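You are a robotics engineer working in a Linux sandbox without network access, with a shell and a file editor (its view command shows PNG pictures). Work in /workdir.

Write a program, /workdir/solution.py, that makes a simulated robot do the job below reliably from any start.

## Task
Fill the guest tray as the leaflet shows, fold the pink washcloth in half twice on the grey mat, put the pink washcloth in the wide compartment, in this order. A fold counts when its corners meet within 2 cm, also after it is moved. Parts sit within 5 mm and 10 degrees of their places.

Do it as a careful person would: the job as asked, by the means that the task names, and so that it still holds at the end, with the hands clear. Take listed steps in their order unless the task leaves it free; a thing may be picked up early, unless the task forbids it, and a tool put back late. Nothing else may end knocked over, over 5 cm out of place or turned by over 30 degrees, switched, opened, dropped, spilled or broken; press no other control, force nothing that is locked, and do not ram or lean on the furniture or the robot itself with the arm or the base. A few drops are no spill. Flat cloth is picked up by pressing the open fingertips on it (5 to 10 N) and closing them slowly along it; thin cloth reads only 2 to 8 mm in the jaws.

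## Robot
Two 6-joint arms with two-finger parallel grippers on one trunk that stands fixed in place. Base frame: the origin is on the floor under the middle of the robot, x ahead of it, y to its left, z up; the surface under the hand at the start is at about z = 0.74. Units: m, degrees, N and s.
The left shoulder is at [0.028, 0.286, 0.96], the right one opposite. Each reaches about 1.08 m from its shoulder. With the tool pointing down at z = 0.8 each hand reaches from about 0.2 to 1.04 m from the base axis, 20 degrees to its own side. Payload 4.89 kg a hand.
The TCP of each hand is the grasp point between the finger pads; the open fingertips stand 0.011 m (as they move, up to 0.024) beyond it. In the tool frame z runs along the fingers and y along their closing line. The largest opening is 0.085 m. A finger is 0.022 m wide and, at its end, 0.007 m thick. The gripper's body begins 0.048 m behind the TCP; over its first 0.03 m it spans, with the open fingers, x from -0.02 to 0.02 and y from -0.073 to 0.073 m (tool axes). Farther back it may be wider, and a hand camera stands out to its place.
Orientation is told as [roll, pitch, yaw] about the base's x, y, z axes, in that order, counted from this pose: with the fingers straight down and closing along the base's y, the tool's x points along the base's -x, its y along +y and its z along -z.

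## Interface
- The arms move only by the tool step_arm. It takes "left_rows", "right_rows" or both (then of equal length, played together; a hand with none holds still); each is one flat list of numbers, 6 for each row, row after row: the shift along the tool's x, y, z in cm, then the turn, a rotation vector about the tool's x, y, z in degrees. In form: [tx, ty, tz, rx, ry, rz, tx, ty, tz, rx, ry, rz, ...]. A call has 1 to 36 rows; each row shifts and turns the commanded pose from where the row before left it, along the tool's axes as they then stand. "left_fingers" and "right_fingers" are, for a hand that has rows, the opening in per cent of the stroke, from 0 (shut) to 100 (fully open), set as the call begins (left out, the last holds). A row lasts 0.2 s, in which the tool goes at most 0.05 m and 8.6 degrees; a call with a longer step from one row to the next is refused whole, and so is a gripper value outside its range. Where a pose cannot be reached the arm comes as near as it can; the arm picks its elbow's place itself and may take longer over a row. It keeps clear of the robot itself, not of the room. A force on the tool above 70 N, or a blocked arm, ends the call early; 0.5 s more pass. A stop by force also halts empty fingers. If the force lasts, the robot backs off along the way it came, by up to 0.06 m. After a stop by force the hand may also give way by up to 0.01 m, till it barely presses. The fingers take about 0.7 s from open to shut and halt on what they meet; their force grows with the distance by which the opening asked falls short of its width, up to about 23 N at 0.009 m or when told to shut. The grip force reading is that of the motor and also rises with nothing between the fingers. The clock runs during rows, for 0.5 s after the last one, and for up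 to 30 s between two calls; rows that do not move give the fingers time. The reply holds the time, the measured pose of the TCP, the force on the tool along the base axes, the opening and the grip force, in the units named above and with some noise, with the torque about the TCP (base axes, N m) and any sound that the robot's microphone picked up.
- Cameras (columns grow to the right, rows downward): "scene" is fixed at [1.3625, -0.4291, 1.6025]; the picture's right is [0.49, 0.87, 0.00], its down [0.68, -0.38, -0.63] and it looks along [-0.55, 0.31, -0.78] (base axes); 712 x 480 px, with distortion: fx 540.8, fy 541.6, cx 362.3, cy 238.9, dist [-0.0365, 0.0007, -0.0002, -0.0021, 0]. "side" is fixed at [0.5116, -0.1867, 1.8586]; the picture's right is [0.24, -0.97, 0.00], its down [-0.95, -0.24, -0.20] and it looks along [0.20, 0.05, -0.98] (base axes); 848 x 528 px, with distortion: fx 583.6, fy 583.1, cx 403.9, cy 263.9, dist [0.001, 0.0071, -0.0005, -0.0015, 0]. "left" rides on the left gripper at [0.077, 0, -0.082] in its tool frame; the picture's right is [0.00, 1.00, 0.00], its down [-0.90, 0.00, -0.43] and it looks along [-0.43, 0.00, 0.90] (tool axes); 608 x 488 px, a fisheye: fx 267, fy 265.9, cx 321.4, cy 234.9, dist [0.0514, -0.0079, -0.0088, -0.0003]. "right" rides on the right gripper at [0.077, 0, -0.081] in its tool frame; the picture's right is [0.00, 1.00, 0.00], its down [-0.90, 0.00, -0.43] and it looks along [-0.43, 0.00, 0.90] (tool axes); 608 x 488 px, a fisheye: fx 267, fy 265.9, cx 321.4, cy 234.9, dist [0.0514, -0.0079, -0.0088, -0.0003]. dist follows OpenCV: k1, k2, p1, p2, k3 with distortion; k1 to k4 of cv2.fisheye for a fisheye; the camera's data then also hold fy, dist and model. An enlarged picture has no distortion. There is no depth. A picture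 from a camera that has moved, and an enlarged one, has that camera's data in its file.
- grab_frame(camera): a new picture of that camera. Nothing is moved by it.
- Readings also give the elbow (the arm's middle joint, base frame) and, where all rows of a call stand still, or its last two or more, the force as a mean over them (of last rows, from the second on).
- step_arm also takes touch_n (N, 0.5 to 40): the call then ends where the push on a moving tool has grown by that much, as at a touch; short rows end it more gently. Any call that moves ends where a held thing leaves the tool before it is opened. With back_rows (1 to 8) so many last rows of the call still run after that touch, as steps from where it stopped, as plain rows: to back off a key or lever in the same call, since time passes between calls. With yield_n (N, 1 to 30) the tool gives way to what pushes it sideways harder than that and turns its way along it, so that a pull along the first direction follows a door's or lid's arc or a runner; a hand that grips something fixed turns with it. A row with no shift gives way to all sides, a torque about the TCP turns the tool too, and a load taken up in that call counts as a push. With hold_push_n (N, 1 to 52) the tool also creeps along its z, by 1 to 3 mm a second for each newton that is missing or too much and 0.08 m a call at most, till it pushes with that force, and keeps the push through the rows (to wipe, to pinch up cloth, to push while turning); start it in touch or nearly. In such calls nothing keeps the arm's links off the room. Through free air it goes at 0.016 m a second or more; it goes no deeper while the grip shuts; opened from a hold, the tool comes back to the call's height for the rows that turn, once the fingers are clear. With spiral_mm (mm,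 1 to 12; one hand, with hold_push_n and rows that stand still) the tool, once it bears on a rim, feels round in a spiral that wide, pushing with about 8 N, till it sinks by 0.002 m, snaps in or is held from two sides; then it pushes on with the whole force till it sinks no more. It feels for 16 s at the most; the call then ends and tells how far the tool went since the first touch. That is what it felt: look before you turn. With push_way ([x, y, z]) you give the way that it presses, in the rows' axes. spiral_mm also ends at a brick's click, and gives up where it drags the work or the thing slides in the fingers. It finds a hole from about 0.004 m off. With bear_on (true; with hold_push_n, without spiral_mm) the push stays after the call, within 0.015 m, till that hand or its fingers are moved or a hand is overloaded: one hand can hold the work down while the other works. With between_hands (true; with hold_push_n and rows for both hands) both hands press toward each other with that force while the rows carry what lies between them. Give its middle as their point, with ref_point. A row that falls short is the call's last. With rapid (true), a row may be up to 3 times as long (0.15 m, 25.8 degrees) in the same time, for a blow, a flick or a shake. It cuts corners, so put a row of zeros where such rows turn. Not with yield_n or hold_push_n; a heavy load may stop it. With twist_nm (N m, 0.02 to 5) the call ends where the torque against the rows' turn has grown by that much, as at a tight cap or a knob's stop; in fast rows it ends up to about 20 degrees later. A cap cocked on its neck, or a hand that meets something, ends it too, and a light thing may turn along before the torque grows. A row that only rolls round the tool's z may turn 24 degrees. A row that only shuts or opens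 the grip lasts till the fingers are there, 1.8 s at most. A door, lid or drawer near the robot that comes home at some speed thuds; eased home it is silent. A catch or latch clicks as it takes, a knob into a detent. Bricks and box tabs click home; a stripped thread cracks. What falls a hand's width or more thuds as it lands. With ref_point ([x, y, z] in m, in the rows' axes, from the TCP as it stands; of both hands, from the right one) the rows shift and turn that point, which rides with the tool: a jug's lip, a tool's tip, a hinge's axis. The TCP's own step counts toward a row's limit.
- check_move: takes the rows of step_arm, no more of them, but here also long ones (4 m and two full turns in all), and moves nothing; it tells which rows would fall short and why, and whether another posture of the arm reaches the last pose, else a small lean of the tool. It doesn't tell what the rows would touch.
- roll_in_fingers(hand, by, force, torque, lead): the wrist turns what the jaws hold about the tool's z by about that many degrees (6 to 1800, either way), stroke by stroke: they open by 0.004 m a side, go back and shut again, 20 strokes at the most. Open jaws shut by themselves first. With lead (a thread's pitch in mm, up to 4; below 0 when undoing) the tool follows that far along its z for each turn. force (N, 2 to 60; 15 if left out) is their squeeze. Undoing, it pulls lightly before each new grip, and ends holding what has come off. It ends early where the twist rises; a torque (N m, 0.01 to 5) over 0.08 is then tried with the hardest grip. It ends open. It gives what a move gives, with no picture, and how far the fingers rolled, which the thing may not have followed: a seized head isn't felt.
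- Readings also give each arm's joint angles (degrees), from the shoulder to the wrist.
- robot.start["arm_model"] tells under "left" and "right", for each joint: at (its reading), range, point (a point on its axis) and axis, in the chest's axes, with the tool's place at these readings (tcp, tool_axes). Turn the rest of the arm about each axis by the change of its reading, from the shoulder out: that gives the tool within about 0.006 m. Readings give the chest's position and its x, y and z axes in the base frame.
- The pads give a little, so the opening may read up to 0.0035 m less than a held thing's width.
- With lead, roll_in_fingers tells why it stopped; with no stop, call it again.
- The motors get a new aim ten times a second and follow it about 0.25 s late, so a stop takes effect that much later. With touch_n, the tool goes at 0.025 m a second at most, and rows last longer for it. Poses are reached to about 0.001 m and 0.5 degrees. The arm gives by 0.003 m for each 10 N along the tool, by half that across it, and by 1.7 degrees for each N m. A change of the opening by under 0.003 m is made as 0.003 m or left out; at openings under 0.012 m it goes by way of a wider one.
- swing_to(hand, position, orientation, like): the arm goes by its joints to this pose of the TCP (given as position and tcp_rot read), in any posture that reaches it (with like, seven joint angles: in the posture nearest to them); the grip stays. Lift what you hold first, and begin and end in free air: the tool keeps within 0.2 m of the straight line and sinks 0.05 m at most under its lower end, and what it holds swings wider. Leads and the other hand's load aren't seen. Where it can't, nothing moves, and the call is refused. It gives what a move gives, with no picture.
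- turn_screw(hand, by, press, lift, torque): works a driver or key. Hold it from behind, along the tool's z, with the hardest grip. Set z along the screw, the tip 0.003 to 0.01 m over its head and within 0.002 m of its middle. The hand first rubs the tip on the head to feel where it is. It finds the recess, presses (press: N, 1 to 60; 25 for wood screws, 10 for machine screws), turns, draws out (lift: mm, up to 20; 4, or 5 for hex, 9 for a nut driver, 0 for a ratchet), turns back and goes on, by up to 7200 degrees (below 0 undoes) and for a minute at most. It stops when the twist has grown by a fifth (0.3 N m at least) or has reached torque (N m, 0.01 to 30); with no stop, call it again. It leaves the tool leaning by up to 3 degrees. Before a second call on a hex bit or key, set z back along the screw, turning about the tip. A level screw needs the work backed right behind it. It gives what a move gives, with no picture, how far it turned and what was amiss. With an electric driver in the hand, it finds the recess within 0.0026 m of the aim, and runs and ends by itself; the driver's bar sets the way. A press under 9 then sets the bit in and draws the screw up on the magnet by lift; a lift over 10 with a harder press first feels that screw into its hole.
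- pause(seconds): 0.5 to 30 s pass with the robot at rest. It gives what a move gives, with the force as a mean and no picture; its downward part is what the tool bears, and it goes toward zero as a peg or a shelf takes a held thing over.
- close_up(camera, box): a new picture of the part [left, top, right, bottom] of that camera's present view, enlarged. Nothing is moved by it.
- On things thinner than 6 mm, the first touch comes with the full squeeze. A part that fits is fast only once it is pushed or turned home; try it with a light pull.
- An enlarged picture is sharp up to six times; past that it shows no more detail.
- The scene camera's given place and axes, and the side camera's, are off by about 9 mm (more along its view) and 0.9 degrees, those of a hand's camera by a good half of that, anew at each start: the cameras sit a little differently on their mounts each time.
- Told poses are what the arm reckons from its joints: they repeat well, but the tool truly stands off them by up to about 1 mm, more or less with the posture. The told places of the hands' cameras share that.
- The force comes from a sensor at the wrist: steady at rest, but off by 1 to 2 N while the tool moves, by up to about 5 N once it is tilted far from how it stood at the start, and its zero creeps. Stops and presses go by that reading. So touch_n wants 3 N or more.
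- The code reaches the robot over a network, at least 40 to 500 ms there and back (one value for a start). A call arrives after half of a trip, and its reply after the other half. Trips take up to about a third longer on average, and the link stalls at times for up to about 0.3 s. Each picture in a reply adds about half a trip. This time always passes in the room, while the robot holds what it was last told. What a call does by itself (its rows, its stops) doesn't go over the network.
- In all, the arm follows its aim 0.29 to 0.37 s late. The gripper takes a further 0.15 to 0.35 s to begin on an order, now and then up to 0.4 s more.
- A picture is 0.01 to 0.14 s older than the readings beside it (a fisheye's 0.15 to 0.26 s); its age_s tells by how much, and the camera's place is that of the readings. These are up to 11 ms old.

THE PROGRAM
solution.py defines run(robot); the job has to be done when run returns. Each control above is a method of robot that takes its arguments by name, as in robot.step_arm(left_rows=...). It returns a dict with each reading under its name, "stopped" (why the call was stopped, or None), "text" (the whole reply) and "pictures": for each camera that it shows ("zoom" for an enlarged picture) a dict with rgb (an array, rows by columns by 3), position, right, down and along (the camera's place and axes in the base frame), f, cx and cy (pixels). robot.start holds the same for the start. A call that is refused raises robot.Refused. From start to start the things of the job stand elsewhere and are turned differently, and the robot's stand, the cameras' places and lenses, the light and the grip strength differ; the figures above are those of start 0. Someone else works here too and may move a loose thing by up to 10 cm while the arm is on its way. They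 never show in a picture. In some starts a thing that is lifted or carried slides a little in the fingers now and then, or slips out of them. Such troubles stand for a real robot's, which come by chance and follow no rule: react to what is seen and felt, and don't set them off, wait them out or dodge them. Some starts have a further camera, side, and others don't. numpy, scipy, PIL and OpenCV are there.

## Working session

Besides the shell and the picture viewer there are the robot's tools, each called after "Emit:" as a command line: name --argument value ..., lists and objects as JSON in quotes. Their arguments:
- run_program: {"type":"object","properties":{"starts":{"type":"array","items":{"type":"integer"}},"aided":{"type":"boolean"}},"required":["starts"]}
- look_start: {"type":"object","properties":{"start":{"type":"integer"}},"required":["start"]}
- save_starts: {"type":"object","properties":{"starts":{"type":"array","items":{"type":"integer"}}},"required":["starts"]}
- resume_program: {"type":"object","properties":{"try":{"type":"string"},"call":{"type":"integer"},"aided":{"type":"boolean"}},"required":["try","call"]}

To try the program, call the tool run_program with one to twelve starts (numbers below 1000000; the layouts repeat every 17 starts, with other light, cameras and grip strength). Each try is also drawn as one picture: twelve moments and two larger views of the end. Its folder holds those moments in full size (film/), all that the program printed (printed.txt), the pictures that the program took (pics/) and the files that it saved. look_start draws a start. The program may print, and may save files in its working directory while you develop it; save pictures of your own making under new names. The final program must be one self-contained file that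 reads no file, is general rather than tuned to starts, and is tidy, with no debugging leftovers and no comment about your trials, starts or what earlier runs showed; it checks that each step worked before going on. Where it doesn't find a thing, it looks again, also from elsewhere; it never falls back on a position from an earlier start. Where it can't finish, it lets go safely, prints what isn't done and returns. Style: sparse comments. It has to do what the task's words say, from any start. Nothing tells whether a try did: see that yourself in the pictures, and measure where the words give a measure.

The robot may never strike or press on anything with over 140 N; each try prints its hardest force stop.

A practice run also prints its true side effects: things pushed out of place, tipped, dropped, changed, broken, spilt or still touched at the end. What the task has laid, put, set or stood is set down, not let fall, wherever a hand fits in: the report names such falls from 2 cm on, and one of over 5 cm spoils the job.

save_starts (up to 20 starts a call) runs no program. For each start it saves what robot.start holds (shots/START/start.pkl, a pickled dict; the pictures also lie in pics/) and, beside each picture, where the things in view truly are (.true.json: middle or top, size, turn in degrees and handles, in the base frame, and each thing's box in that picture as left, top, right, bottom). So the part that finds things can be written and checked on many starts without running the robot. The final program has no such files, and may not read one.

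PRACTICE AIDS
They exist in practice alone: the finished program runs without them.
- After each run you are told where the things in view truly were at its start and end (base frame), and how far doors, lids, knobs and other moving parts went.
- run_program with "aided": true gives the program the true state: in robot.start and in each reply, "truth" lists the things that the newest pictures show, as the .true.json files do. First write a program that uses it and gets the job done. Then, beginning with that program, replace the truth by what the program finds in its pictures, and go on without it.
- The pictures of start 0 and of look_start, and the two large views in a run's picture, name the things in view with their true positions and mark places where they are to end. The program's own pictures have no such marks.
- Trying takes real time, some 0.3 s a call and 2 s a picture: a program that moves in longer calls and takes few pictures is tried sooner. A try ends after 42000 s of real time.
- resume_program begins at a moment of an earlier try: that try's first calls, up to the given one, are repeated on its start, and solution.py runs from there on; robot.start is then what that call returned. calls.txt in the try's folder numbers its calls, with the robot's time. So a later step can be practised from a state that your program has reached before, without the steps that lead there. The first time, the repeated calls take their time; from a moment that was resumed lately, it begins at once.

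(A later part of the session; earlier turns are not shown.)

Emit:
run_program --starts '[46,49,53,56,59,63,66,69,70,75,77,82]' --aided true

```text
start 46: the program ran to its end; ended at 497 s after 242 calls; force stops 0; side effects: none; picture: runs/028_start46/film.png
truly, at the start (base frame, m): guest tray middle [0.904, -0.24, 0.754], turned 87.0 degrees; travel shampoo bottle middle [0.729, 0.015, 0.781], turned 75.0 degrees; travel conditioner bottle middle [0.713, 0.155, 0.781], turned -139.0 degrees; travel lotion bottle middle [0.691, 0.259, 0.781], turned 101.0 degrees; nail brush middle [0.739, -0.349, 0.754], turned -94.0 degrees; lip balm middle [0.747, 0.061, 0.768], turned 113.0 degrees; rinsing cup middle [0.713, -0.072, 0.778], turned -101.0 degrees; soap dish middle [0.712, -0.166, 0.751], turned -95.0 degrees; guest soap middle [0.709, -0.245, 0.751], turned -101.0 degrees; cup lid middle [0.821, -0.528, 0.753], turned -152.0 degrees; pink washcloth middle [0.937, 0.144, 0.746], its own corners [[0.796, 0.273, 0.746], [0.806, 0.013, 0.746], [1.069, 0.019, 0.746], [1.059, 0.279, 0.746]], 100% lying open; grey mat top [0.935, 0.145, 0.743], turned -90.0 degrees; wide compartment top [0.9, -0.315, 0.746], turned 87.0 degrees
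truly, at the end (base frame, m): guest tray middle [0.904, -0.242, 0.754], turned 87.0 degrees; travel shampoo bottle middle [0.837, -0.185, 0.787], turned 102.0 degrees; travel conditioner bottle middle [0.84, -0.138, 0.787], turned -112.0 degrees; travel lotion bottle middle [0.842, -0.089, 0.787], turned 68.0 degrees; nail brush middle [0.891, -0.162, 0.76], turned -93.0 degrees; lip balm middle [0.895, -0.09, 0.774], turned 95.0 degrees; rinsing cup middle [0.96, -0.181, 0.784], turned -104.0 degrees; soap dish middle [0.964, -0.107, 0.757], turned -92.0 degrees; guest soap middle [0.963, -0.107, 0.769], turned -93.0 degrees; cup lid middle [0.961, -0.18, 0.828], turned -126.0 degrees; pink washcloth middle [0.882, -0.307, 0.758], its own corners [[0.816, -0.373, 0.758], [0.811, -0.36, 0.752], [0.822, -0.359, 0.749], [0.823, -0.367, 0.768]], 28% lying open; grey mat top [0.935, 0.145, 0.743], turned -90.0 degrees; wide compartment top [0.9, -0.318, 0.746], turned 87.0 degrees; leaflet middle [1.185, -0.246, 0.873], turned -84.0 degrees
[52] t134 dish spiral -0.002 
[174] t348 tray moved 0.857 err  1.1 -0.3 -0.0 yaw -0.3 lean 0.0/0 z 0.74
[201] t410 away (-3 126 16) (-9 -130 19) (-10 -123 6) (-12 136 6) top 20
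[219] t446 away (3 -124 21) (-6 -127 13) (-9 -121 6) (-8 -120 27) top 38 SPREAD 12
[239] t491 away (-81 -60 18) (-87 -47 12) (-76 -45 9) (-75 -53 28) top 36 SPREAD 15
real 1841 s, calls 242

start 49: the program ran to its end; ended at 565 s after 265 calls; force stops 0; side effects: none; picture: runs/028_start49/film.png
truly, at the start (base frame, m): guest tray middle [0.92, -0.279, 0.754], turned 72.0 degrees; travel shampoo bottle middle [0.729, 0.423, 0.781], turned 114.0 degrees; travel conditioner bottle middle [0.676, 0.025, 0.781], turned -174.0 degrees; travel lotion bottle middle [0.695, 0.109, 0.781], turned -60.0 degrees; nail brush middle [0.673, -0.188, 0.754], turned 99.0 degrees; lip balm middle [0.743, 0.283, 0.768], turned -9.0 degrees; rinsing cup middle [0.668, -0.06, 0.778], turned 173.0 degrees; soap dish middle [0.869, 0.019, 0.751], turned -14.0 degrees; guest soap middle [0.742, 0.01, 0.751], turned 92.0 degrees; cup lid middle [0.708, -0.374, 0.753], turned 121.0 degrees; pink washcloth middle [0.947, 0.233, 0.746], its own corners [[0.804, 0.359, 0.746], [0.819, 0.1, 0.746], [1.081, 0.111, 0.746], [1.066, 0.371, 0.746]], 100% lying open; grey mat top [0.935, 0.245, 0.743], turned -90.0 degrees; wide compartment top [0.897, -0.352, 0.746], turned 72.0 degrees
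truly, at the end (base frame, m): guest tray middle [0.921, -0.279, 0.754], turned 72.0 degrees; travel shampoo bottle middle [0.871, -0.207, 0.787], turned 103.0 degrees; travel conditioner bottle middle [0.885, -0.162, 0.787], turned -162.0 degrees; travel lotion bottle middle [0.9, -0.116, 0.787], turned -77.0 degrees; nail brush middle [0.927, -0.199, 0.76], turned 73.0 degrees; lip balm middle [0.95, -0.129, 0.774], turned -27.0 degrees; rinsing cup middle [0.989, -0.234, 0.784], turned 168.0 degrees; soap dish middle [1.012, -0.163, 0.757], turned -108.0 degrees; guest soap middle [1.011, -0.164, 0.769], turned -108.0 degrees; cup lid middle [0.99, -0.234, 0.828], turned 133.0 degrees; pink washcloth middle [0.874, -0.335, 0.761], its own corners [[0.801, -0.387, 0.759], [0.797, -0.378, 0.754], [0.804, -0.375, 0.749], [0.813, -0.389, 0.769]], 26% lying open; grey mat top [0.935, 0.245, 0.743], turned -90.0 degrees; wide compartment top [0.897, -0.351, 0.746], turned 72.0 degrees; leaflet middle [1.196, -0.145, 0.873], turned -91.0 degrees
[52] t123 dish spiral 0.001 
[97] t213 cup examined 1.242 err -0.8  0.2 -0.9 lean 0.5/0 z 0.74
[99] t223 cup review 0.053 err  0.6 -1.3 -1.6 lean 0.0/0 z 0.74
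[128] t275 tray moved 0.601 err -1.7 -0.4 -0.0 yaw 0.0 lean 0.0/0 z 0.74
[199] t414 tray moved 0.486 err -0.3  0.5  0.0 yaw 0.6 lean 0.0/0 z 0.74
[224] t475 away (-9 126 17) (-9 -130 20) (-6 -125 6) (-14 134 6) top 21
[242] t510 away (-2 -123 21) (-6 -126 14) (-6 -121 6) (-9 -115 26) top 36 SPREAD 11
[262] t558 away (-81 -63 19) (-87 -56 14) (-82 -51 9) (-69 -61 29) top 50 SPREAD 19
real 2009 s, calls 265

start 53: the program ran to its end; ended at 530 s after 241 calls; force stops 0; side effects: none; picture: runs/028_start53/film.png
truly, at the start (base frame, m): guest tray middle [0.912, -0.295, 0.754], turned -91.0 degrees; travel shampoo bottle middle [0.699, 0.065, 0.781], turned 146.0 degrees; travel conditioner bottle middle [0.733, -0.054, 0.781], turned -156.0 degrees; travel lotion bottle middle [0.725, 0.156, 0.781], turned -86.0 degrees; nail brush middle [0.744, -0.363, 0.754], turned 8.0 degrees; lip balm middle [0.713, 0.219, 0.768], turned 100.0 degrees; rinsing cup middle [0.743, -0.118, 0.778], turned -89.0 degrees; soap dish middle [0.708, -0.212, 0.751], turned -17.0 degrees; guest soap middle [0.733, -0.295, 0.751], turned -93.0 degrees; cup lid middle [0.743, -0.487, 0.753], turned 163.0 degrees; pink washcloth middle [0.943, 0.105, 0.746], its own corners [[0.803, 0.234, 0.746], [0.811, -0.025, 0.746], [1.074, -0.02, 0.746], [1.065, 0.24, 0.746]], 100% lying open; grey mat top [0.935, 0.095, 0.743], turned -90.0 degrees; wide compartment top [0.913, -0.219, 0.746], turned -91.0 degrees
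truly, at the end (base frame, m): guest tray middle [0.911, -0.296, 0.754], turned -91.0 degrees; travel shampoo bottle middle [0.98, -0.35, 0.787], turned 85.0 degrees; travel conditioner bottle middle [0.979, -0.398, 0.787], turned 143.0 degrees; travel lotion bottle middle [0.977, -0.447, 0.787], turned -133.0 degrees; nail brush middle [0.928, -0.375, 0.76], turned 89.0 degrees; lip balm middle [0.927, -0.447, 0.774], turned 40.0 degrees; rinsing cup middle [0.858, -0.358, 0.784], turned -135.0 degrees; soap dish middle [0.856, -0.433, 0.757], turned -91.0 degrees; guest soap middle [0.856, -0.433, 0.769], turned -91.0 degrees; cup lid middle [0.858, -0.358, 0.828], turned 176.0 degrees; pink washcloth middle [0.896, -0.216, 0.759], its own corners [[0.825, -0.274, 0.76], [0.827, -0.266, 0.754], [0.837, -0.271, 0.749], [0.833, -0.275, 0.769]], 27% lying open; grey mat top [0.935, 0.095, 0.743], turned -90.0 degrees; wide compartment top [0.913, -0.22, 0.746], turned -91.0 degrees; leaflet middle [1.219, -0.253, 0.873], turned -94.0 degrees
[182] t391 cup seated -0.036 err  2.0  3.8 -1.6 lean 0.0/0 z 0.746
[200] t436 away (-7 126 17) (-15 -131 18) (-9 -124 6) (-12 135 6) top 20
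[218] t473 away (-7 -130 21) (-13 -129 13) (-8 -122 6) (-12 -125 26) top 38 SPREAD 8
[238] t523 away (-87 -58 20) (-85 -50 14) (-75 -54 9) (-79 -58 29) top 40 SPREAD 12
real 1905 s, calls 241

start 56: the program ran to its end; ended at 579 s after 244 calls; force stops 0; side effects: none; picture: runs/028_start56/film.png
truly, at the start (base frame, m): guest tray middle [0.899, -0.142, 0.754], turned -95.0 degrees; travel shampoo bottle middle [0.62, 0.081, 0.781], turned 170.0 degrees; travel conditioner bottle middle [0.685, 0.252, 0.781], turned -160.0 degrees; travel lotion bottle middle [0.665, 0.334, 0.781], turned -143.0 degrees; nail brush middle [0.709, -0.239, 0.754], turned 166.0 degrees; lip balm middle [0.691, 0.161, 0.768], turned -87.0 degrees; rinsing cup middle [0.72, 0.041, 0.778], turned 69.0 degrees; soap dish middle [0.675, -0.063, 0.751], turned -66.0 degrees; guest soap middle [0.698, -0.149, 0.751], turned -107.0 degrees; cup lid middle [0.646, -0.421, 0.753], turned -72.0 degrees; pink washcloth middle [0.896, 0.231, 0.746], its own corners [[0.754, 0.359, 0.746], [0.766, 0.099, 0.746], [1.028, 0.107, 0.746], [1.017, 0.367, 0.746]], 100% lying open; grey mat top [0.885, 0.245, 0.743], turned -90.0 degrees; wide compartment top [0.905, -0.067, 0.746], turned -95.0 degrees
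truly, at the end (base frame, m): guest tray middle [0.899, -0.142, 0.754], turned -95.0 degrees; travel shampoo bottle middle [0.964, -0.202, 0.787], turned -134.0 degrees; travel conditioner bottle middle [0.961, -0.248, 0.787], turned 120.0 degrees; travel lotion bottle middle [0.956, -0.296, 0.787], turned 166.0 degrees; nail brush middle [0.911, -0.222, 0.76], turned -95.0 degrees; lip balm middle [0.904, -0.295, 0.774], turned -122.0 degrees; rinsing cup middle [0.842, -0.202, 0.784], turned 48.0 degrees; soap dish middle [0.837, -0.276, 0.757], turned -95.0 degrees; guest soap middle [0.835, -0.276, 0.769], turned -95.0 degrees; cup lid middle [0.841, -0.202, 0.828], turned -47.0 degrees; pink washcloth middle [0.893, -0.063, 0.759], its own corners [[0.822, -0.125, 0.754], [0.827, -0.117, 0.749], [0.842, -0.116, 0.749], [0.829, -0.122, 0.768]], 27% lying open; grey mat top [0.885, 0.245, 0.743], turned -90.0 degrees; wide compartment top [0.905, -0.067, 0.746], turned -95.0 degrees; leaflet middle [1.148, -0.13, 0.873], turned -89.0 degrees
[88] t210 balm spiral 0.002 
[95] t225 cup examined 1.179 err  0.4  0.0 -1.0 lean 0.4/0 z 0.74
[187] t436 cup seated 0.677 err -0.9  0.4 -1.6 lean 0.0/0 z 0.746
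[203] t481 away (-5 125 17) (-5 -131 19) (-5 -125 6) (-12 134 6) top 20
[221] t521 away (4 -133 17) (-2 -129 12) (-5 -123 6) (-3 -127 24) top 37 SPREAD 13
[241] t571 away (-78 -65 14) (-74 -56 9) (-59 -54 9) (-71 -61 28) top 36 SPREAD 21
real 2002 s, calls 244

start 59: the program ran to its end; ended at 575 s after 273 calls; force stops 0; side effects: none; picture: runs/028_start59/film.png
truly, at the start (base frame, m): guest tray middle [0.918, -0.223, 0.754], turned -92.0 degrees; travel shampoo bottle middle [0.621, 0.12, 0.781], turned 113.0 degrees; travel conditioner bottle middle [0.627, 0.25, 0.781], turned -33.0 degrees; travel lotion bottle middle [0.68, 0.143, 0.781], turned 32.0 degrees; nail brush middle [0.683, -0.293, 0.754], turned -7.0 degrees; lip balm middle [0.787, 0.379, 0.768], turned 23.0 degrees; rinsing cup middle [0.655, 0.028, 0.778], turned -124.0 degrees; soap dish middle [0.71, -0.08, 0.751], turned -65.0 degrees; guest soap middle [0.678, -0.185, 0.751], turned -71.0 degrees; cup lid middle [0.742, -0.428, 0.753], turned -1.0 degrees; pink washcloth middle [0.884, 0.182, 0.746], its own corners [[0.745, 0.312, 0.746], [0.751, 0.053, 0.746], [1.014, 0.056, 0.746], [1.007, 0.316, 0.746]], 100% lying open; grey mat top [0.885, 0.195, 0.743], turned -90.0 degrees; wide compartment top [0.92, -0.147, 0.746], turned -92.0 degrees
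truly, at the end (base frame, m): guest tray middle [0.917, -0.223, 0.754], turned -92.0 degrees; travel shampoo bottle middle [0.985, -0.278, 0.787], turned 52.0 degrees; travel conditioner bottle middle [0.983, -0.326, 0.787], turned -139.0 degrees; travel lotion bottle middle [0.982, -0.374, 0.787], turned 0.0 degrees; nail brush middle [0.933, -0.303, 0.76], turned -92.0 degrees; lip balm middle [0.931, -0.374, 0.774], turned -83.0 degrees; rinsing cup middle [0.864, -0.284, 0.784], turned -155.0 degrees; soap dish middle [0.861, -0.359, 0.757], turned -92.0 degrees; guest soap middle [0.86, -0.359, 0.769], turned -92.0 degrees; cup lid middle [0.863, -0.284, 0.828], turned 13.0 degrees; pink washcloth middle [0.896, -0.143, 0.758], its own corners [[0.832, -0.206, 0.762], [0.826, -0.201, 0.755], [0.833, -0.205, 0.749], [0.846, -0.202, 0.771]], 28% lying open; grey mat top [0.885, 0.195, 0.743], turned -90.0 degrees; wide compartment top [0.92, -0.147, 0.746], turned -92.0 degrees; leaflet middle [1.15, -0.106, 0.873], turned -89.0 degrees
[52] t121 dish spiral 0.001 
[200] t405 cup seated 0.549 err -1.7 -1.2 -1.0 lean 0.7/0 z 0.746
[204] t421 cup seated 0.042 err  0.3 -2.6 -1.5 lean 0.4/0 z 0.746
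[214] t438 cup seated 0.423 err -1.3 -0.8 -1.5 lean 0.1/0 z 0.746
[232] t482 away (-6 124 16) (-11 -133 19) (-9 -128 6) (-12 131 6) top 20
[250] t523 away (-6 -130 23) (-9 -131 15) (-9 -126 6) (-13 -116 29) top 36 SPREAD 15
[270] t568 away (-85 -61 22) (-91 -56 15) (-84 -60 9) (-71 -57 31) top 35 SPREAD 20
real 1990 s, calls 273

start 63: the program ran to its end; ended at 484 s after 240 calls; force stops 0; side effects: none; picture: runs/028_start63/film.png
truly, at the start (base frame, m): guest tray middle [0.904, -0.24, 0.754], turned 87.0 degrees; travel shampoo bottle middle [0.729, 0.015, 0.781], turned 75.0 degrees; travel conditioner bottle middle [0.713, 0.155, 0.781], turned -139.0 degrees; travel lotion bottle middle [0.691, 0.259, 0.781], turned 101.0 degrees; nail brush middle [0.739, -0.349, 0.754], turned -94.0 degrees; lip balm middle [0.747, 0.061, 0.768], turned 113.0 degrees; rinsing cup middle [0.713, -0.072, 0.778], turned -101.0 degrees; soap dish middle [0.712, -0.166, 0.751], turned -95.0 degrees; guest soap middle [0.709, -0.245, 0.751], turned -101.0 degrees; cup lid middle [0.821, -0.528, 0.753], turned -152.0 degrees; pink washcloth middle [0.937, 0.144, 0.746], its own corners [[0.796, 0.273, 0.746], [0.806, 0.013, 0.746], [1.069, 0.019, 0.746], [1.059, 0.279, 0.746]], 100% lying open; grey mat top [0.935, 0.145, 0.743], turned -90.0 degrees; wide compartment top [0.9, -0.315, 0.746], turned 87.0 degrees
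truly, at the end (base frame, m): guest tray middle [0.903, -0.239, 0.754], turned 87.0 degrees; travel shampoo bottle middle [0.836, -0.182, 0.787], turned 101.0 degrees; travel conditioner bottle middle [0.839, -0.134, 0.787], turned -112.0 degrees; travel lotion bottle middle [0.841, -0.087, 0.787], turned 68.0 degrees; nail brush middle [0.888, -0.159, 0.76], turned -93.0 degrees; lip balm middle [0.894, -0.088, 0.774], turned 95.0 degrees; rinsing cup middle [0.958, -0.178, 0.784], turned -104.0 degrees; soap dish middle [0.963, -0.104, 0.757], turned -92.0 degrees; guest soap middle [0.962, -0.103, 0.769], turned -93.0 degrees; cup lid middle [0.958, -0.179, 0.828], turned -126.0 degrees; pink washcloth middle [0.881, -0.308, 0.758], its own corners [[0.811, -0.372, 0.755], [0.808, -0.354, 0.75], [0.82, -0.361, 0.749], [0.818, -0.366, 0.769]], 28% lying open; grey mat top [0.935, 0.145, 0.743], turned -90.0 degrees; wide compartment top [0.899, -0.315, 0.746], turned 87.0 degrees; leaflet middle [1.185, -0.246, 0.873], turned -84.0 degrees
[34] t87 brush spiral 0.002 
[199] t393 away (-6 129 16) (-11 -128 19) (-7 -121 6) (-14 138 6) top 20
[217] t432 away (5 -129 20) (-9 -131 13) (-7 -121 6) (-5 -125 26) top 35 SPREAD 14
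[237] t478 away (-85 -61 15) (-89 -43 10) (-76 -50 9) (-78 -55 29) top 37 SPREAD 18
real 1802 s, calls 240

start 66: the program ran to its end; ended at 554 s after 263 calls; force stops 0; side effects: none; picture: runs/028_start66/film.png
truly, at the start (base frame, m): guest tray middle [0.92, -0.279, 0.754], turned 72.0 degrees; travel shampoo bottle middle [0.729, 0.423, 0.781], turned 114.0 degrees; travel conditioner bottle middle [0.676, 0.025, 0.781], turned -174.0 degrees; travel lotion bottle middle [0.695, 0.109, 0.781], turned -60.0 degrees; nail brush middle [0.673, -0.188, 0.754], turned 99.0 degrees; lip balm middle [0.743, 0.283, 0.768], turned -9.0 degrees; rinsing cup middle [0.668, -0.06, 0.778], turned 173.0 degrees; soap dish middle [0.869, 0.019, 0.751], turned -14.0 degrees; guest soap middle [0.742, 0.01, 0.751], turned 92.0 degrees; cup lid middle [0.708, -0.374, 0.753], turned 121.0 degrees; pink washcloth middle [0.947, 0.233, 0.746], its own corners [[0.804, 0.359, 0.746], [0.819, 0.1, 0.746], [1.081, 0.111, 0.746], [1.066, 0.371, 0.746]], 100% lying open; grey mat top [0.935, 0.245, 0.743], turned -90.0 degrees; wide compartment top [0.897, -0.352, 0.746], turned 72.0 degrees
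truly, at the end (base frame, m): guest tray middle [0.92, -0.279, 0.754], turned 72.0 degrees; travel shampoo bottle middle [0.87, -0.207, 0.787], turned 96.0 degrees; travel conditioner bottle middle [0.884, -0.161, 0.787], turned -164.0 degrees; travel lotion bottle middle [0.9, -0.116, 0.787], turned -78.0 degrees; nail brush middle [0.927, -0.198, 0.76], turned 73.0 degrees; lip balm middle [0.949, -0.129, 0.774], turned -28.0 degrees; rinsing cup middle [0.988, -0.234, 0.784], turned 155.0 degrees; soap dish middle [1.013, -0.164, 0.757], turned -108.0 degrees; guest soap middle [1.011, -0.163, 0.769], turned -108.0 degrees; cup lid middle [0.989, -0.234, 0.828], turned 133.0 degrees; pink washcloth middle [0.879, -0.338, 0.759], its own corners [[0.808, -0.392, 0.758], [0.806, -0.385, 0.755], [0.808, -0.387, 0.749], [0.821, -0.399, 0.767]], 28% lying open; grey mat top [0.935, 0.245, 0.743], turned -90.0 degrees; wide compartment top [0.897, -0.351, 0.746], turned 72.0 degrees; leaflet middle [1.196, -0.145, 0.873], turned -91.0 degrees
[90] t197 balm spiral 0.002 
[97] t211 cup examined 1.354 err -0.6  0.1 -1.0 lean 0.2/0 z 0.74
[222] t465 away (-11 126 17) (-10 -132 20) (-7 -126 6) (-11 133 6) top 22
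[240] t501 away (-5 -122 23) (-7 -126 15) (-6 -122 6) (-7 -114 27) top 39 SPREAD 12
[260] t548 away (-72 -66 18) (-76 -60 15) (-73 -61 9) (-57 -69 27) top 37 SPREAD 20
real 1927 s, calls 263

start 69: the program ran to its end; ended at 584 s after 248 calls; force stops 0; side effects: none; picture: runs/028_start69/film.png
truly, at the start (base frame, m): guest tray middle [0.908, -0.192, 0.754], turned -92.0 degrees; travel shampoo bottle middle [0.661, 0.272, 0.781], turned -86.0 degrees; travel conditioner bottle middle [0.644, 0.076, 0.781], turned 113.0 degrees; travel lotion bottle middle [0.686, 0.171, 0.781], turned -52.0 degrees; nail brush middle [0.707, -0.242, 0.754], turned -16.0 degrees; lip balm middle [0.663, 0.226, 0.768], turned -136.0 degrees; rinsing cup middle [0.658, -0.021, 0.778], turned 76.0 degrees; soap dish middle [0.722, -0.116, 0.751], turned -113.0 degrees; guest soap middle [0.727, -0.327, 0.751], turned 83.0 degrees; cup lid middle [0.776, -0.47, 0.753], turned -48.0 degrees; pink washcloth middle [0.891, 0.183, 0.746], its own corners [[0.756, 0.316, 0.746], [0.756, 0.057, 0.746], [1.019, 0.054, 0.746], [1.018, 0.314, 0.746]], 100% lying open; grey mat top [0.885, 0.195, 0.743], turned -90.0 degrees; wide compartment top [0.911, -0.116, 0.746], turned -92.0 degrees
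truly, at the end (base frame, m): guest tray middle [0.909, -0.186, 0.754], turned -92.0 degrees; travel shampoo bottle middle [0.977, -0.241, 0.787], turned -130.0 degrees; travel conditioner bottle middle [0.975, -0.289, 0.787], turned 35.0 degrees; travel lotion bottle middle [0.972, -0.338, 0.787], turned -83.0 degrees; nail brush middle [0.925, -0.265, 0.76], turned -93.0 degrees; lip balm middle [0.92, -0.338, 0.774], turned 165.0 degrees; rinsing cup middle [0.855, -0.247, 0.784], turned 60.0 degrees; soap dish middle [0.852, -0.321, 0.757], turned -92.0 degrees; guest soap middle [0.85, -0.321, 0.769], turned 88.0 degrees; cup lid middle [0.854, -0.247, 0.828], turned -34.0 degrees; pink washcloth middle [0.891, -0.102, 0.758], its own corners [[0.823, -0.167, 0.757], [0.817, -0.152, 0.751], [0.828, -0.154, 0.749], [0.834, -0.161, 0.768]], 28% lying open; grey mat top [0.885, 0.195, 0.743], turned -90.0 degrees; wide compartment top [0.912, -0.11, 0.746], turned -92.0 degrees; leaflet middle [1.146, -0.136, 0.873], turned -90.0 degrees
   [52] stopped: stopped in row 1 (right hand): the held thing left the tool; the commanded pose is now the measured one
Looking again: stopped in row 1 (right hand): the held thing left the tool; the commanded pose is now the measured one
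[72] t180 tray moved 0.805 err -1.5  0.2 -0.0 yaw 0.1 lean 0.0/0 z 0.74
[191] t444 cup seated 0.710 err -1.7  0.2 -0.5 lean 0.4/0 z 0.746
[207] t486 away (-2 125 17) (-8 -132 19) (-8 -128 6) (-11 132 6) top 21
[225] t526 away (6 -126 20) (-5 -128 13) (-8 -124 6) (-5 -121 26) top 38 SPREAD 14
[245] t577 away (-85 -60 17) (-92 -45 11) (-81 -47 9) (-74 -54 28) top 37 SPREAD 19
real 2005 s, calls 248

start 70: the program ran to its end; ended at 517 s after 252 calls; force stops 0; side effects: none; picture: runs/028_start70/film.png
truly, at the start (base frame, m): guest tray middle [0.912, -0.295, 0.754], turned -91.0 degrees; travel shampoo bottle middle [0.699, 0.065, 0.781], turned 146.0 degrees; travel conditioner bottle middle [0.733, -0.054, 0.781], turned -156.0 degrees; travel lotion bottle middle [0.725, 0.156, 0.781], turned -86.0 degrees; nail brush middle [0.744, -0.363, 0.754], turned 8.0 degrees; lip balm middle [0.713, 0.219, 0.768], turned 100.0 degrees; rinsing cup middle [0.743, -0.118, 0.778], turned -89.0 degrees; soap dish middle [0.708, -0.212, 0.751], turned -17.0 degrees; guest soap middle [0.733, -0.295, 0.751], turned -93.0 degrees; cup lid middle [0.743, -0.487, 0.753], turned 163.0 degrees; pink washcloth middle [0.943, 0.105, 0.746], its own corners [[0.803, 0.234, 0.746], [0.811, -0.025, 0.746], [1.074, -0.02, 0.746], [1.065, 0.24, 0.746]], 100% lying open; grey mat top [0.935, 0.095, 0.743], turned -90.0 degrees; wide compartment top [0.913, -0.219, 0.746], turned -91.0 degrees
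truly, at the end (base frame, m): guest tray middle [0.911, -0.296, 0.754], turned -91.0 degrees; travel shampoo bottle middle [0.981, -0.351, 0.787], turned 99.0 degrees; travel conditioner bottle middle [0.98, -0.398, 0.787], turned 143.0 degrees; travel lotion bottle middle [0.978, -0.447, 0.787], turned -133.0 degrees; nail brush middle [0.928, -0.376, 0.76], turned 89.0 degrees; lip balm middle [0.927, -0.447, 0.774], turned 38.0 degrees; rinsing cup middle [0.859, -0.358, 0.784], turned -135.0 degrees; soap dish middle [0.856, -0.433, 0.757], turned -91.0 degrees; guest soap middle [0.855, -0.434, 0.769], turned -91.0 degrees; cup lid middle [0.858, -0.358, 0.828], turned 176.0 degrees; pink washcloth middle [0.899, -0.218, 0.758], its own corners [[0.836, -0.279, 0.762], [0.821, -0.271, 0.751], [0.835, -0.277, 0.749], [0.845, -0.276, 0.77]], 28% lying open; grey mat top [0.935, 0.095, 0.743], turned -90.0 degrees; wide compartment top [0.913, -0.22, 0.746], turned -91.0 degrees; leaflet middle [1.219, -0.253, 0.873], turned -94.0 degrees
[31] t79 brush held 0.899 err -0.5  5.4  1.9 yaw -0.1 lean 1.8/1 z 0.77
[34] t88 brush spiral 0.010 
[35] t88 brush held 0.987 err -0.2  0.1  5.3 yaw 0.4 lean 5.8/0 z 0.746
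[36] t93 brush slid 0.010 
[45] t108 brush seated 0.569 err -0.5  0.5 -0.3 yaw -0.1 lean 0.2/0 z 0.746
[193] t388 cup seated 0.315 err  4.2  0.5 -1.0 lean 0.1/0 z 0.746
[211] t430 away (-12 126 17) (-17 -132 19) (-10 -124 6) (-14 136 6) top 20
[229] t465 away (-10 -115 21) (-14 -127 14) (-10 -119 6) (-14 -109 27) top 40 SPREAD 18
[249] t510 away (-76 -61 22) (-91 -54 11) (-77 -59 9) (-67 -58 30) top 38 SPREAD 24
real 1910 s, calls 252

start 75: the program ran to its end; ended at 618 s after 265 calls; force stops 0; side effects: none; picture: runs/028_start75/film.png
truly, at the start (base frame, m): guest tray middle [0.878, -0.219, 0.754], turned -85.0 degrees; travel shampoo bottle middle [0.671, 0.211, 0.781], turned -57.0 degrees; travel conditioner bottle middle [0.668, 0.354, 0.781], turned 1.0 degrees; travel lotion bottle middle [0.666, 0.053, 0.781], turned -99.0 degrees; nail brush middle [0.724, -0.286, 0.754], turned -94.0 degrees; lip balm middle [0.686, 0.269, 0.768], turned 94.0 degrees; rinsing cup middle [0.688, -0.022, 0.778], turned -83.0 degrees; soap dish middle [0.673, -0.101, 0.751], turned -97.0 degrees; guest soap middle [0.656, -0.187, 0.751], turned -106.0 degrees; cup lid middle [0.687, -0.434, 0.753], turned -22.0 degrees; pink washcloth middle [0.884, 0.183, 0.746], its own corners [[0.742, 0.311, 0.746], [0.754, 0.051, 0.746], [1.016, 0.059, 0.746], [1.005, 0.319, 0.746]], 100% lying open; grey mat top [0.885, 0.195, 0.743], turned -90.0 degrees; wide compartment top [0.872, -0.144, 0.746], turned -85.0 degrees
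truly, at the end (base frame, m): guest tray middle [0.88, -0.221, 0.754], turned -85.0 degrees; travel shampoo bottle middle [0.954, -0.267, 0.787], turned -113.0 degrees; travel conditioner bottle middle [0.958, -0.315, 0.787], turned -100.0 degrees; travel lotion bottle middle [0.963, -0.363, 0.787], turned -139.0 degrees; nail brush middle [0.905, -0.297, 0.76], turned -85.0 degrees; lip balm middle [0.91, -0.369, 0.774], turned 39.0 degrees; rinsing cup middle [0.834, -0.288, 0.784], turned -109.0 degrees; soap dish middle [0.84, -0.363, 0.757], turned -85.0 degrees; guest soap middle [0.841, -0.363, 0.769], turned -85.0 degrees; cup lid middle [0.834, -0.288, 0.828], turned -2.0 degrees; pink washcloth middle [0.855, -0.142, 0.758], its own corners [[0.794, -0.211, 0.759], [0.79, -0.203, 0.752], [0.801, -0.203, 0.749], [0.805, -0.208, 0.77]], 28% lying open; grey mat top [0.885, 0.195, 0.743], turned -90.0 degrees; wide compartment top [0.873, -0.145, 0.746], turned -85.0 degrees; leaflet middle [1.142, -0.114, 0.873], turned -91.0 degrees
[34] t103 brush spiral 0.011 
[35] t103 brush held 1.057 err  0.8 -0.3  7.8 yaw -0.4 lean 1.2/5 z 0.746
[74] t182 tray moved 0.924 err  0.8  0.1  0.2 yaw 0.1 lean 0.0/0 z 0.74
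[113] t267 balm spiral 0.002 
[224] t520 away (-7 124 17) (-10 -133 19) (-8 -126 6) (-12 134 6) top 20
[242] t560 away (-2 -131 18) (-7 -133 13) (-8 -125 6) (-5 -122 25) top 37 SPREAD 11
[262] t611 away (-86 -58 19) (-89 -50 12) (-78 -51 9) (-74 -56 30) top 37 SPREAD 15
real 2129 s, calls 265

start 77: the program ran to its end; ended at 354 s after 154 calls; force stops 0; side effects: none; picture: runs/028_start77/film.png
truly, at the start (base frame, m): guest tray middle [0.901, -0.317, 0.754], turned -81.0 degrees; travel shampoo bottle middle [0.706, 0.145, 0.781], turned 2.0 degrees; travel conditioner bottle middle [0.683, 0.015, 0.781], turned -149.0 degrees; travel lotion bottle middle [0.698, -0.064, 0.781], turned 4.0 degrees; nail brush middle [0.693, -0.391, 0.754], turned 30.0 degrees; lip balm middle [0.629, -0.082, 0.768], turned 171.0 degrees; rinsing cup middle [0.679, -0.141, 0.778], turned -3.0 degrees; soap dish middle [0.713, -0.217, 0.751], turned -89.0 degrees; guest soap middle [0.651, -0.296, 0.751], turned -118.0 degrees; cup lid middle [0.669, -0.493, 0.753], turned 24.0 degrees; pink washcloth middle [0.887, 0.094, 0.746], its own corners [[0.746, 0.223, 0.746], [0.756, -0.037, 0.746], [1.019, -0.031, 0.746], [1.009, 0.229, 0.746]], 100% lying open; grey mat top [0.885, 0.095, 0.743], turned -90.0 degrees; wide compartment top [0.89, -0.242, 0.746], turned -81.0 degrees
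truly, at the end (base frame, m): guest tray middle [0.901, -0.317, 0.754], turned -81.0 degrees; travel shampoo bottle middle [0.706, 0.145, 0.781], turned 2.0 degrees; travel conditioner bottle middle [0.683, 0.015, 0.781], turned -149.0 degrees; travel lotion bottle middle [0.698, -0.064, 0.781], turned 4.0 degrees; nail brush middle [0.93, -0.392, 0.76], turned 98.0 degrees; lip balm middle [0.629, -0.082, 0.768], turned 171.0 degrees; rinsing cup middle [0.679, -0.141, 0.778], turned -3.0 degrees; soap dish middle [0.871, -0.462, 0.757], turned -81.0 degrees; guest soap middle [0.87, -0.462, 0.769], turned -81.0 degrees; cup lid middle [0.669, -0.493, 0.753], turned 24.0 degrees; pink washcloth middle [0.887, 0.094, 0.746], its own corners [[0.746, 0.223, 0.746], [0.756, -0.037, 0.746], [1.019, -0.031, 0.746], [1.009, 0.229, 0.746]], 100% lying open; grey mat top [0.885, 0.095, 0.743], turned -90.0 degrees; wide compartment top [0.89, -0.242, 0.746], turned -81.0 degrees
[49] t112 dish held 1.326 err -0.4 -2.7  5.4 yaw -0.2 lean 0.8/2 z 0.769
[52] t121 dish spiral 0.006 
[53] t121 dish held 1.279 err -0.5 -2.1  5.1 yaw -0.5 lean 2.9/0 z 0.746
[55] t124 dish held 1.298 err -0.4 -3.2  4.7 yaw -0.4 lean 1.7/1 z 0.785
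Looking again: the lip balm is not where it was
Looking again: the lip balm is not where it was
Looking again: the lip balm is not where it was
Looking again: the lip balm is not where it was
Looking again: the lip balm is not where it was
Looking again: the lip balm is not where it was
Stopped: the lip balm could not be put in its place. Not done: fill the tray, fold the washcloth once, fold it again, put it in the wide compartment.
real 992 s, calls 154

start 82: the program ran to its end; ended at 609 s after 260 calls; force stops 0; side effects: none; picture: runs/028_start82/film.png
truly, at the start (base frame, m): guest tray middle [0.883, -0.198, 0.754], turned -85.0 degrees; travel shampoo bottle middle [0.625, 0.207, 0.781], turned -14.0 degrees; travel conditioner bottle middle [0.815, 0.039, 0.781], turned 41.0 degrees; travel lotion bottle middle [0.638, 0.427, 0.781], turned 180.0 degrees; nail brush middle [0.682, -0.226, 0.754], turned -130.0 degrees; lip balm middle [0.69, 0.267, 0.768], turned 26.0 degrees; rinsing cup middle [0.7, 0.03, 0.778], turned -173.0 degrees; soap dish middle [0.665, -0.045, 0.751], turned -87.0 degrees; guest soap middle [0.695, -0.136, 0.751], turned 71.0 degrees; cup lid middle [0.701, -0.394, 0.753], turned 31.0 degrees; pink washcloth middle [0.899, 0.26, 0.746], its own corners [[0.757, 0.387, 0.746], [0.769, 0.128, 0.746], [1.032, 0.137, 0.746], [1.019, 0.396, 0.746]], 100% lying open; grey mat top [0.885, 0.245, 0.743], turned -90.0 degrees; wide compartment top [0.877, -0.123, 0.746], turned -85.0 degrees
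truly, at the end (base frame, m): guest tray middle [0.883, -0.199, 0.754], turned -85.0 degrees; travel shampoo bottle middle [0.958, -0.245, 0.787], turned -56.0 degrees; travel conditioner bottle middle [0.962, -0.293, 0.787], turned -30.0 degrees; travel lotion bottle middle [0.965, -0.342, 0.787], turned 108.0 degrees; nail brush middle [0.908, -0.276, 0.76], turned -85.0 degrees; lip balm middle [0.914, -0.349, 0.774], turned -15.0 degrees; rinsing cup middle [0.837, -0.266, 0.784], turned 161.0 degrees; soap dish middle [0.844, -0.34, 0.757], turned -85.0 degrees; guest soap middle [0.843, -0.341, 0.769], turned 95.0 degrees; cup lid middle [0.837, -0.267, 0.828], turned 50.0 degrees; pink washcloth middle [0.86, -0.117, 0.758], its own corners [[0.805, -0.192, 0.758], [0.798, -0.181, 0.751], [0.812, -0.18, 0.749], [0.811, -0.186, 0.768]], 28% lying open; grey mat top [0.885, 0.245, 0.743], turned -90.0 degrees; wide compartment top [0.877, -0.123, 0.746], turned -85.0 degrees; leaflet middle [1.163, -0.099, 0.873], turned -95.0 degrees
[52] t139 dish spiral 0.003 
[89] t216 balm spiral 0.001 
[201] t462 cup seated 0.275 err  5.3  0.4 -1.1 lean 0.0/0 z 0.746
[219] t511 away (-4 127 16) (-9 -129 19) (-7 -122 6) (-11 138 6) top 21
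[237] t552 away (1 -124 20) (-6 -129 14) (-7 -120 6) (-7 -118 26) top 37 SPREAD 11
[257] t602 away (-78 -63 18) (-84 -51 11) (-70 -52 9) (-71 -57 28) top 40 SPREAD 14
real 2061 s, calls 260
```

```bash
cd /workdir; cat cl.py; python3 cl.py 028; grep -n "cloth\|glance\|press\|shut\|down \|open\|away\|drag\| up " runs/028_start70/notes.txt | tail -32 | cut -c1-200
```

```text
# cl.py prefix : cloth offsets (outward, lateral) of L2,L3,L4 against L1 at each stage
import sys,glob,re,numpy as np
for d in sorted(glob.glob('runs/'+sys.argv[1]+'*')):
    try: T=open(d+'/notes.txt').read().split('\n')
    except: continue
    out=[]; n=0; var=''
    for l in T:
        if l.startswith('VARIANT'): var=l[8:]
        m=re.match(r'\[\d+\] t\d+ (shut|down|away) ',l)
        if not m: continue
        c=np.array([[int(x) for x in g] for g in re.findall(r'[ ]\((-?\d+) (-?\d+) (-?\d+)\)',l)][:4])
        w=re.findall(r'w([\d.]+)',l)
        if m[1]=='shut': sh='z%d w%s'%(c[2,2],w[0] if w else '')
        if m[1]=='down': dn='z%d'%c[2,2]
        if m[1]=='away':
            n+=1; r=c-c[2]; sp=np.linalg.norm(c[:,None,:2]-c[None,:,:2],axis=2).max()
            if n==1: out.append('f1 s%d/%d x%d/%d'%(-r[1,1],c[3,1]-c[0,1],r[1,0],c[0,0]-c[3,0]))
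            else:
                o,la=(-r[:,1],r[:,0]) if n==2 else (-r[:,0],-r[:,1])
                out.append('%s[%s %s] o%d,%d,%d l%d,%d,%d =%d'%(var.replace('0.0','').replace(' ',''),sh if n>2 else '',dn if n>2 else '',o[1],o[0],o[3],la[1],la[0],la[3],sp))
    if out: print(d[5:],' | '.join(out[:int(sys.argv[2]) if len(sys.argv)>2 else 9]))
028_start46 f1 s7/10 x1/9 | [ ] o6,3,-1 l3,12,1 =12 | [z6 w14.7 z17] o11,5,-1 l2,15,8 =15
028_start49 f1 s5/8 x-3/5 | [ ] o5,2,-6 l0,4,-3 =11 | [z6 w14.3 z9] o5,-1,-13 l5,12,10 =18
028_start53 f1 s7/9 x-6/5 | [ ] o7,8,3 l-5,1,-4 =8 | [z6 w14.7 z13] o10,12,4 l-4,4,4 =12
028_start56 f1 s6/9 x0/7 | [ ] o6,10,4 l3,9,2 =13 | [z14 w13.3 z23] o15,19,12 l2,11,7 =21
028_start59 f1 s5/7 x-2/6 | [ ] o5,4,-10 l0,3,-4 =15 | [z6 w15.7 z10] o7,1,-13 l-4,1,-3 =20
028_start63 f1 s7/9 x-4/8 | [ ] o10,8,4 l-2,12,2 =14 | [z14 w11.2 z29] o13,9,2 l-7,11,5 =18
028_start66 f1 s6/7 x-3/0 | [ ] o4,0,-8 l-1,1,-1 =12 | [z6 w14.8 z9] o3,-1,-16 l-1,5,8 =21
028_start69 f1 s4/7 x0/9 | [ ] o4,2,-3 l3,14,3 =14 | [z19 w14.7 z32] o11,4,-7 l-2,13,7 =20
028_start70 f1 s8/10 x-7/2 | [ ] o8,-4,-10 l-4,0,-4 =18 | [z22 w12.9 z37] o14,-1,-10 l-5,2,-1 =24
028_start75 f1 s7/10 x-2/5 | [ ] o8,6,-3 l1,6,3 =11 | [z6 w15.8 z24] o11,8,-4 l-1,7,5 =16
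028_start82 f1 s7/11 x-2/7 | [ ] o9,4,-2 l1,8,0 =11 | [z6 w14.7 z11] o14,8,1 l-1,11,5 =14
95:[134] t269 lid down -0.000 
107:[152] t306 lotio down 0.001 
118:[170] t341 condi down 0.001 
129:[188] t378 shamp down 0.001 
144:[197] t402 glance (-132 140 6) (-123 -119 6) (140 -113 6) (130 147 6) top 9 est (-130 140) (-122 -121) (141 -115) (133 144)
146:[199] t408 glance (-132 140 6) (-123 -119 6) (140 -113 6) (130 147 6) top 9 est (-131 139) (-124 90) (-79 90) (-80 137)
147:[200] t408 glance (-132 140 6) (-123 -119 6) (140 -113 6) (130 147 6) top 9 est (-119 -71) (-122 -120) (-72 -118) (-72 -71)
148:[202] t413 press (-132 140 6) (-122 -119 6) (140 -113 6) (130 147 6) top 9 l(-116 118 6) w40.5 F[-1, 1, 6] r(-106 -99 4) w40.8 F[-1, -1, 7]
149:[203] t416 shut (-115 138 7) (-105 -119 8) (131 -113 6) (117 146 6) top 20 l(-113 118 6) w4.1 F[4, 0, 9] r(-103 -98 5) w4.1 F[6, 0, 7]
150:[204] t419 dragged (-198 135 116) (-196 -123 119) (-10 -124 6) (-12 135 6) top 131 l(-196 115 116) w4.1 F[0, 0, 0] r(-195 -103 116) w4.1 F[0, 1, -1]
151:[205] t419 glance (-198 135 116) (-196 -123 119) (-10 -124 6) (-12 135 6) top 131 est (-63 129) (-63 79) (-9 79) (-10 133)
152:[206] t419 glance (-198 135 116) (-196 -123 119) (-10 -124 6) (-12 135 6) top 131 est (-63 -67) (-63 -126) (-10 -124) (-8 -67)
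153:[207] t423 down (-50 125 21) (-49 -133 22) (-10 -124 6) (-14 136 7) top 34 l(-47 105 21) w4.1 F[0, 0, 1] r(-47 -112 20) w4.1 F[1, 1, -1]
154:[210] t428 open (-14 127 17) (-17 -132 20) (-10 -124 6) (-14 136 6) top 21 l(-20 105 25) w59.8 F[0, 1, 1] r(-21 -112 25) w59.8 F[2, 0, -1]
155:[211] t430 away (-12 126 17) (-17 -132 19) (-10 -124 6) (-14 136 6) top 20 l(-20 105 115) w59.8 F[0, 0, 0] r(-22 -112 115) w59.8 F[2, 0, -1]
157:[213] t436 glance (-12 126 17) (-17 -132 19) (-10 -124 6) (-14 136 6) top 20 est (-138 131) (-141 -136) (-13 -137) (-8 133)
159:[216] t444 press (-11 126 16) (-17 -132 19) (-10 -124 6) (-14 136 6) top 20 l(-68 109 8) w48.3 F[-3, 2, 7]
160:[221] t452 shut (-21 96 52) (-17 -132 19) (-10 -124 6) (-37 126 6) top 52 l(-67 89 8) w7.5 F[-1, 2, 8]
161:[222] t453 dragged (-19 104 58) (-15 -127 19) (-10 -119 6) (-38 130 14) top 58 l(-68 94 19) w7.5 F[0, 0, 0]
162:[224] t457 glance (-19 15 156) (-15 -127 19) (-10 -119 6) (-44 49 121) top 156 est (-88 -85) (-88 -124) (-15 -129) (-16 -85)
163:[225] t459 down (-20 -61 67) (-15 -127 18) (-10 -119 6) (-33 -32 29) top 67 SPREAD 96 l(-69 -67 30) w7.1 F[0, 1, 1]
164:[228] t462 open (-10 -115 21) (-14 -127 14) (-10 -119 6) (-14 -109 27) top 40 SPREAD 18 l(-69 -95 37) w66.3 F[0, 1, 0]
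165:[229] t465 away (-10 -115 21) (-14 -127 14) (-10 -119 6) (-14 -109 27) top 40 SPREAD 18 l(-69 -95 127) w66.3 F[0, 0, 0]
168:[233] t474 glance (-10 -115 21) (-14 -127 14) (-10 -119 6) (-14 -109 27) top 40 SPREAD 18 est (-138 7) (-141 -127) (-7 -126) (5 11)
170:[236] t482 press (-11 -115 22) (-14 -127 14) (-10 -119 6) (-16 -109 28) top 40 SPREAD 18 r(-58 -100 10) w64.3 F[-1, -2, 7]
171:[241] t490 shut (-11 -71 53) (-25 -100 24) (-20 -98 22) (-27 -58 57) top 57 SPREAD 42 r(-57 -71 13) w12.9 F[1, -1, 7]
172:[242] t493 up (-12 -44 207) (-24 -68 175) (-19 -65 174) (-29 -30 211) top 210 SPREAD 38 r(-58 -40 166) w11.9 F[0, 0, -1]
173:[245] t504 down (-26 -61 70) (-55 -46 41) (-51 -52 37) (-14 -48 73) top 72 SPREAD 40 r(-28 -13 31) w11.6 F[1, 0, -1]
174:[248] t508 open (-75 -61 30) (-88 -53 31) (-77 -59 9) (-65 -58 36) top 38 SPREAD 23 r(-53 -13 36) w58.1 F[2, 0, -1]
175:[249] t510 away (-76 -61 22) (-91 -54 11) (-77 -59 9) (-67 -58 30) top 38 SPREAD 24 r(-53 -13 126) w58.1 F[1, 0, -1]
176:[251] t516 glance (-76 -61 22) (-91 -54 11) (-77 -59 9) (-67 -58 30) top 38 SPREAD 24 est (-84 67) (-90 -61) (54 -74) (56 64)
178:STATE away call 251
```

```bash
cd /workdir && cat > cl2.py <<'E'
import sys,glob,re,numpy as np
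def parse(d):
    R=[]
    for l in open(d+'/notes.txt'):
        m=re.match(r'\[\d+\] t\d+ (glance|press|shut|dragged|down|open|away|up) \(',l)
        if not m: continue
        a=l.split(' est ')
        c=np.array([[int(x) for x in g] for g in re.findall(r'[ ]\((-?\d+) (-?\d+) (-?\d+)\)',a[0])][:4])
        est=np.array([[int(x) for x in g] for g in re.findall(r'\((-?\d+) (-?\d+)\)',a[1])]) if len(a)>1 else None
        tips={g[0]:np.array([int(x) for x in g[1:4]]+[float(g[4])]) for g in re.findall(r'([lr])\((-?\d+) (-?\d+) (-?\d+)\) w([\d.]+)',l)}
        R.append(dict(tag=m[1],c=c,est=est,tips=tips))
    S=[[]]
    for r in R:
        S[-1].append(r)
        if r['tag']=='away': S.append([])
    return S
def get(s,tag,k=0): return [r for r in s if r['tag']==tag][k]
if __name__=='__main__':
  np.set_printoptions(linewidth=200,suppress=True,precision=1)
  A=[];B=[]
  for d in sorted(sum((glob.glob('runs/'+p+'*') for p in sys.argv[1:]),[])):
    S=parse(d)
    if len(S)<3: continue
    s=S[0]; g=[r for r in s if r['tag']=='glance']; dn=get(s,'down'); aw=get(s,'away'); pr=get(s,'press'); sh=get(s,'shut'); row=[]
    for h,n,f,gn,gf,kn,kf in (('l',0,3,g[-4],g[-2],0,3),('r',1,2,g[-3],g[-1],1,2)):
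        row+=[gn['est'][kn][0]-gn['c'][n,0], pr['tips'][h][0]+20-pr['c'][n,0], gf['est'][kf][0]-gf['c'][f,0], aw['c'][f,0]-gf['c'][f,0], dn['tips'][h][2], aw['c'][n,0]-dn['tips'][h][0], aw['c'][n,0]-aw['c'][f,0]]
    A.append(row)
    s=S[1]; g=[r for r in s if r['tag']=='glance']; dn=get(s,'down'); aw=get(s,'away'); pr=get(s,'press'); sh=get(s,'shut'); t=dn['tips']['l']
    row=[g[0]['est'][3][1]-g[0]['c'][3,1], g[0]['est'][2][1]-g[0]['c'][1,1], g[0]['est'][3][1]-g[0]['est'][2][1]-260, pr['c'][3,1]-(pr['tips']['l'][1]-24), pr['c'][0,1]-(pr['tips']['l'][1]-24), sh['tips']['l'][1]-pr['tips']['l'][1], sh['tips']['l'][3], g[-1]['est'][2][1]-g[-1]['c'][1,1], aw['c'][2,1]-g[-1]['c'][2,1], t[1]-aw['c'][2,1], t[1]-aw['c'][3,1], t[1]-aw['c'][0,1], aw['c'][2,1]-aw['c'][3,1], dn['c'][3,2], pr['tips']['l'][0]-pr['c'][3,0], t[0]-aw['c'][3,0], t[0]-aw['c'][2,0], aw['c'][3,0]-aw['c'][2,0], sh['c'][3,2]]
    B.append([int(d[5:8]),int(d.split('start')[1])]+row)
  print('fold1: L/R each: near est err, flap true, far est err, far moved, tip z, unrolled, result'); A=np.array(A,float); print(A.mean(0)); print(A.std(0))
  print('fold2: run start | errL4 errL2 overh | flap4 flap3 | shutmove w | farerr L1moved | tip-L1 unroll4 unroll3 o4 zL4down| x: tip-c3@press tip-c3@away tip-c2 l4 zshut'); B=np.array(B,float)
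  for b in B: print(' '.join('%4.0f'%x for x in b))
  print(' '.join('%4.1f'%x for x in B.mean(0))); print(' '.join('%4.1f'%x for x in B.std(0)))
E
python3 cl2.py 027 028
```

```text
Traceback (most recent call last):
  File "/workdir/cl2.py", line 22, in <module>
    S=parse(d)
  File "/workdir/cl2.py", line 4, in parse
    for l in open(d+'/notes.txt'):
             ~~~~^^^^^^^^^^^^^^^^
FileNotFoundError: [Errno 2] No such file or directory: 'runs/027_start56/notes.txt'
```

```bash
cd /workdir && sed -i "s#    for l in open(d+'/notes.txt'):#    for l in open(d+'/notes.txt') if glob.glob(d+'/notes.txt') else []:#" cl2.py; python3 cl2.py 027 028
```

```text
fold1: L/R each: near est err, flap true, far est err, far moved, tip z, unrolled, result
[ 1.1 36.7  1.7 -0.3 20.1 41.1  5.6  0.3 35.2  0.6  0.  19.9 33.4 -3.1]
[0.6 0.8 1.1 0.6 0.7 3.  2.4 0.8 0.9 1.3 0.3 0.5 2.9 3. ]
fold2: run start | errL4 errL2 overh | flap4 flap3 | shutmove w | farerr L1moved | tip-L1 unroll4 unroll3 o4 zL4down| x: tip-c3@press tip-c3@away tip-c2 l4 zshut
  27   52   -2   -3    6   47   38  -21    8    0    0   52   54   58    2   33  -51  -49  -58   -9    7
  27   53   -2   -3    7   50   40  -20    8   -1    0   51   44   56   -7   29  -51  -47  -64  -17    9
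  27   54   -2   -4    6   49   42  -21    8   -2    0   51   52   61    1   28  -47  -45  -58  -13    6
  27   55   -1   -1    5   47   39  -21    9    1    0   52   46   56   -6   42  -54  -52  -61   -9   23
  27   57   -3   -2    3   50   43  -21    8    1    0   51   58   65    7   37  -53  -50  -60  -10    8
  27   58   -2   -1    3   48   42  -20    8    1    0   53   47   61   -6   29  -51  -49  -58   -9    6
  27   61   -3   -2    3   46   40  -21    8    0    0   52   45   57   -7   34  -50  -48  -56   -8   17
  27   64   -5   -5    5   51   43  -20    9   -3    0   49   48   57   -1   36  -53  -50  -63  -13   16
  28   46   -3   -4    7   50   40  -21    8    0    0   53   52   56   -1   28  -49  -50  -49    1    6
  28   49    0   -3    7   47   39  -22    8   -1    0   54   48   56   -6   33  -52  -53  -56   -3   11
  28   53   -2   -3    7   48   38  -20    8    0    0   52   55   60    3   38  -50  -51  -55   -4   11
  28   56   -3   -2    4   50   41  -21    8   -1    0   51   55   61    4   32  -52  -55  -53    2    6
  28   59   -1   -2    5   47   40  -21    8    1    0   54   44   58  -10   30  -52  -50  -54   -4   12
  28   63   -4   -5    7   52   43  -19    8   -2    0   51   55   59    4   31  -49  -53  -51    2    6
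  28   66   -1   -1    5   49   42  -21    9    1    0   53   45   53   -8   29  -57  -57  -58   -1    6
  28   69   -1    0    3   48   41  -21    8    2    0   54   51   56   -3   31  -50  -52  -49    3    6
  28   70   -3   -5   10   51   41  -20    8   -2    0   52   42   48  -10   29  -54  -55  -59   -4    6
  28   75   -3   -3    7   52   42  -20    8   -1    0   51   48   57   -3   41  -54  -56  -53    3    6
  28   82   -2   -1    6   48   38  -20    9    2    0   52   50   56   -2   32  -51  -50  -50    0    6
27.6 60.1 -2.3 -2.6  5.6 48.9 40.6 -20.6  8.1 -0.2  0.0 52.0 49.4 57.4 -2.6 32.7 -51.6 -51.2 -56.1 -4.9  9.2
 0.5  8.9  1.2  1.5  1.8  1.8  1.7  0.7  0.5  1.4  0.0  1.3  4.5  3.5  4.9  4.2  2.2  3.0  4.4  5.9  4.7
```

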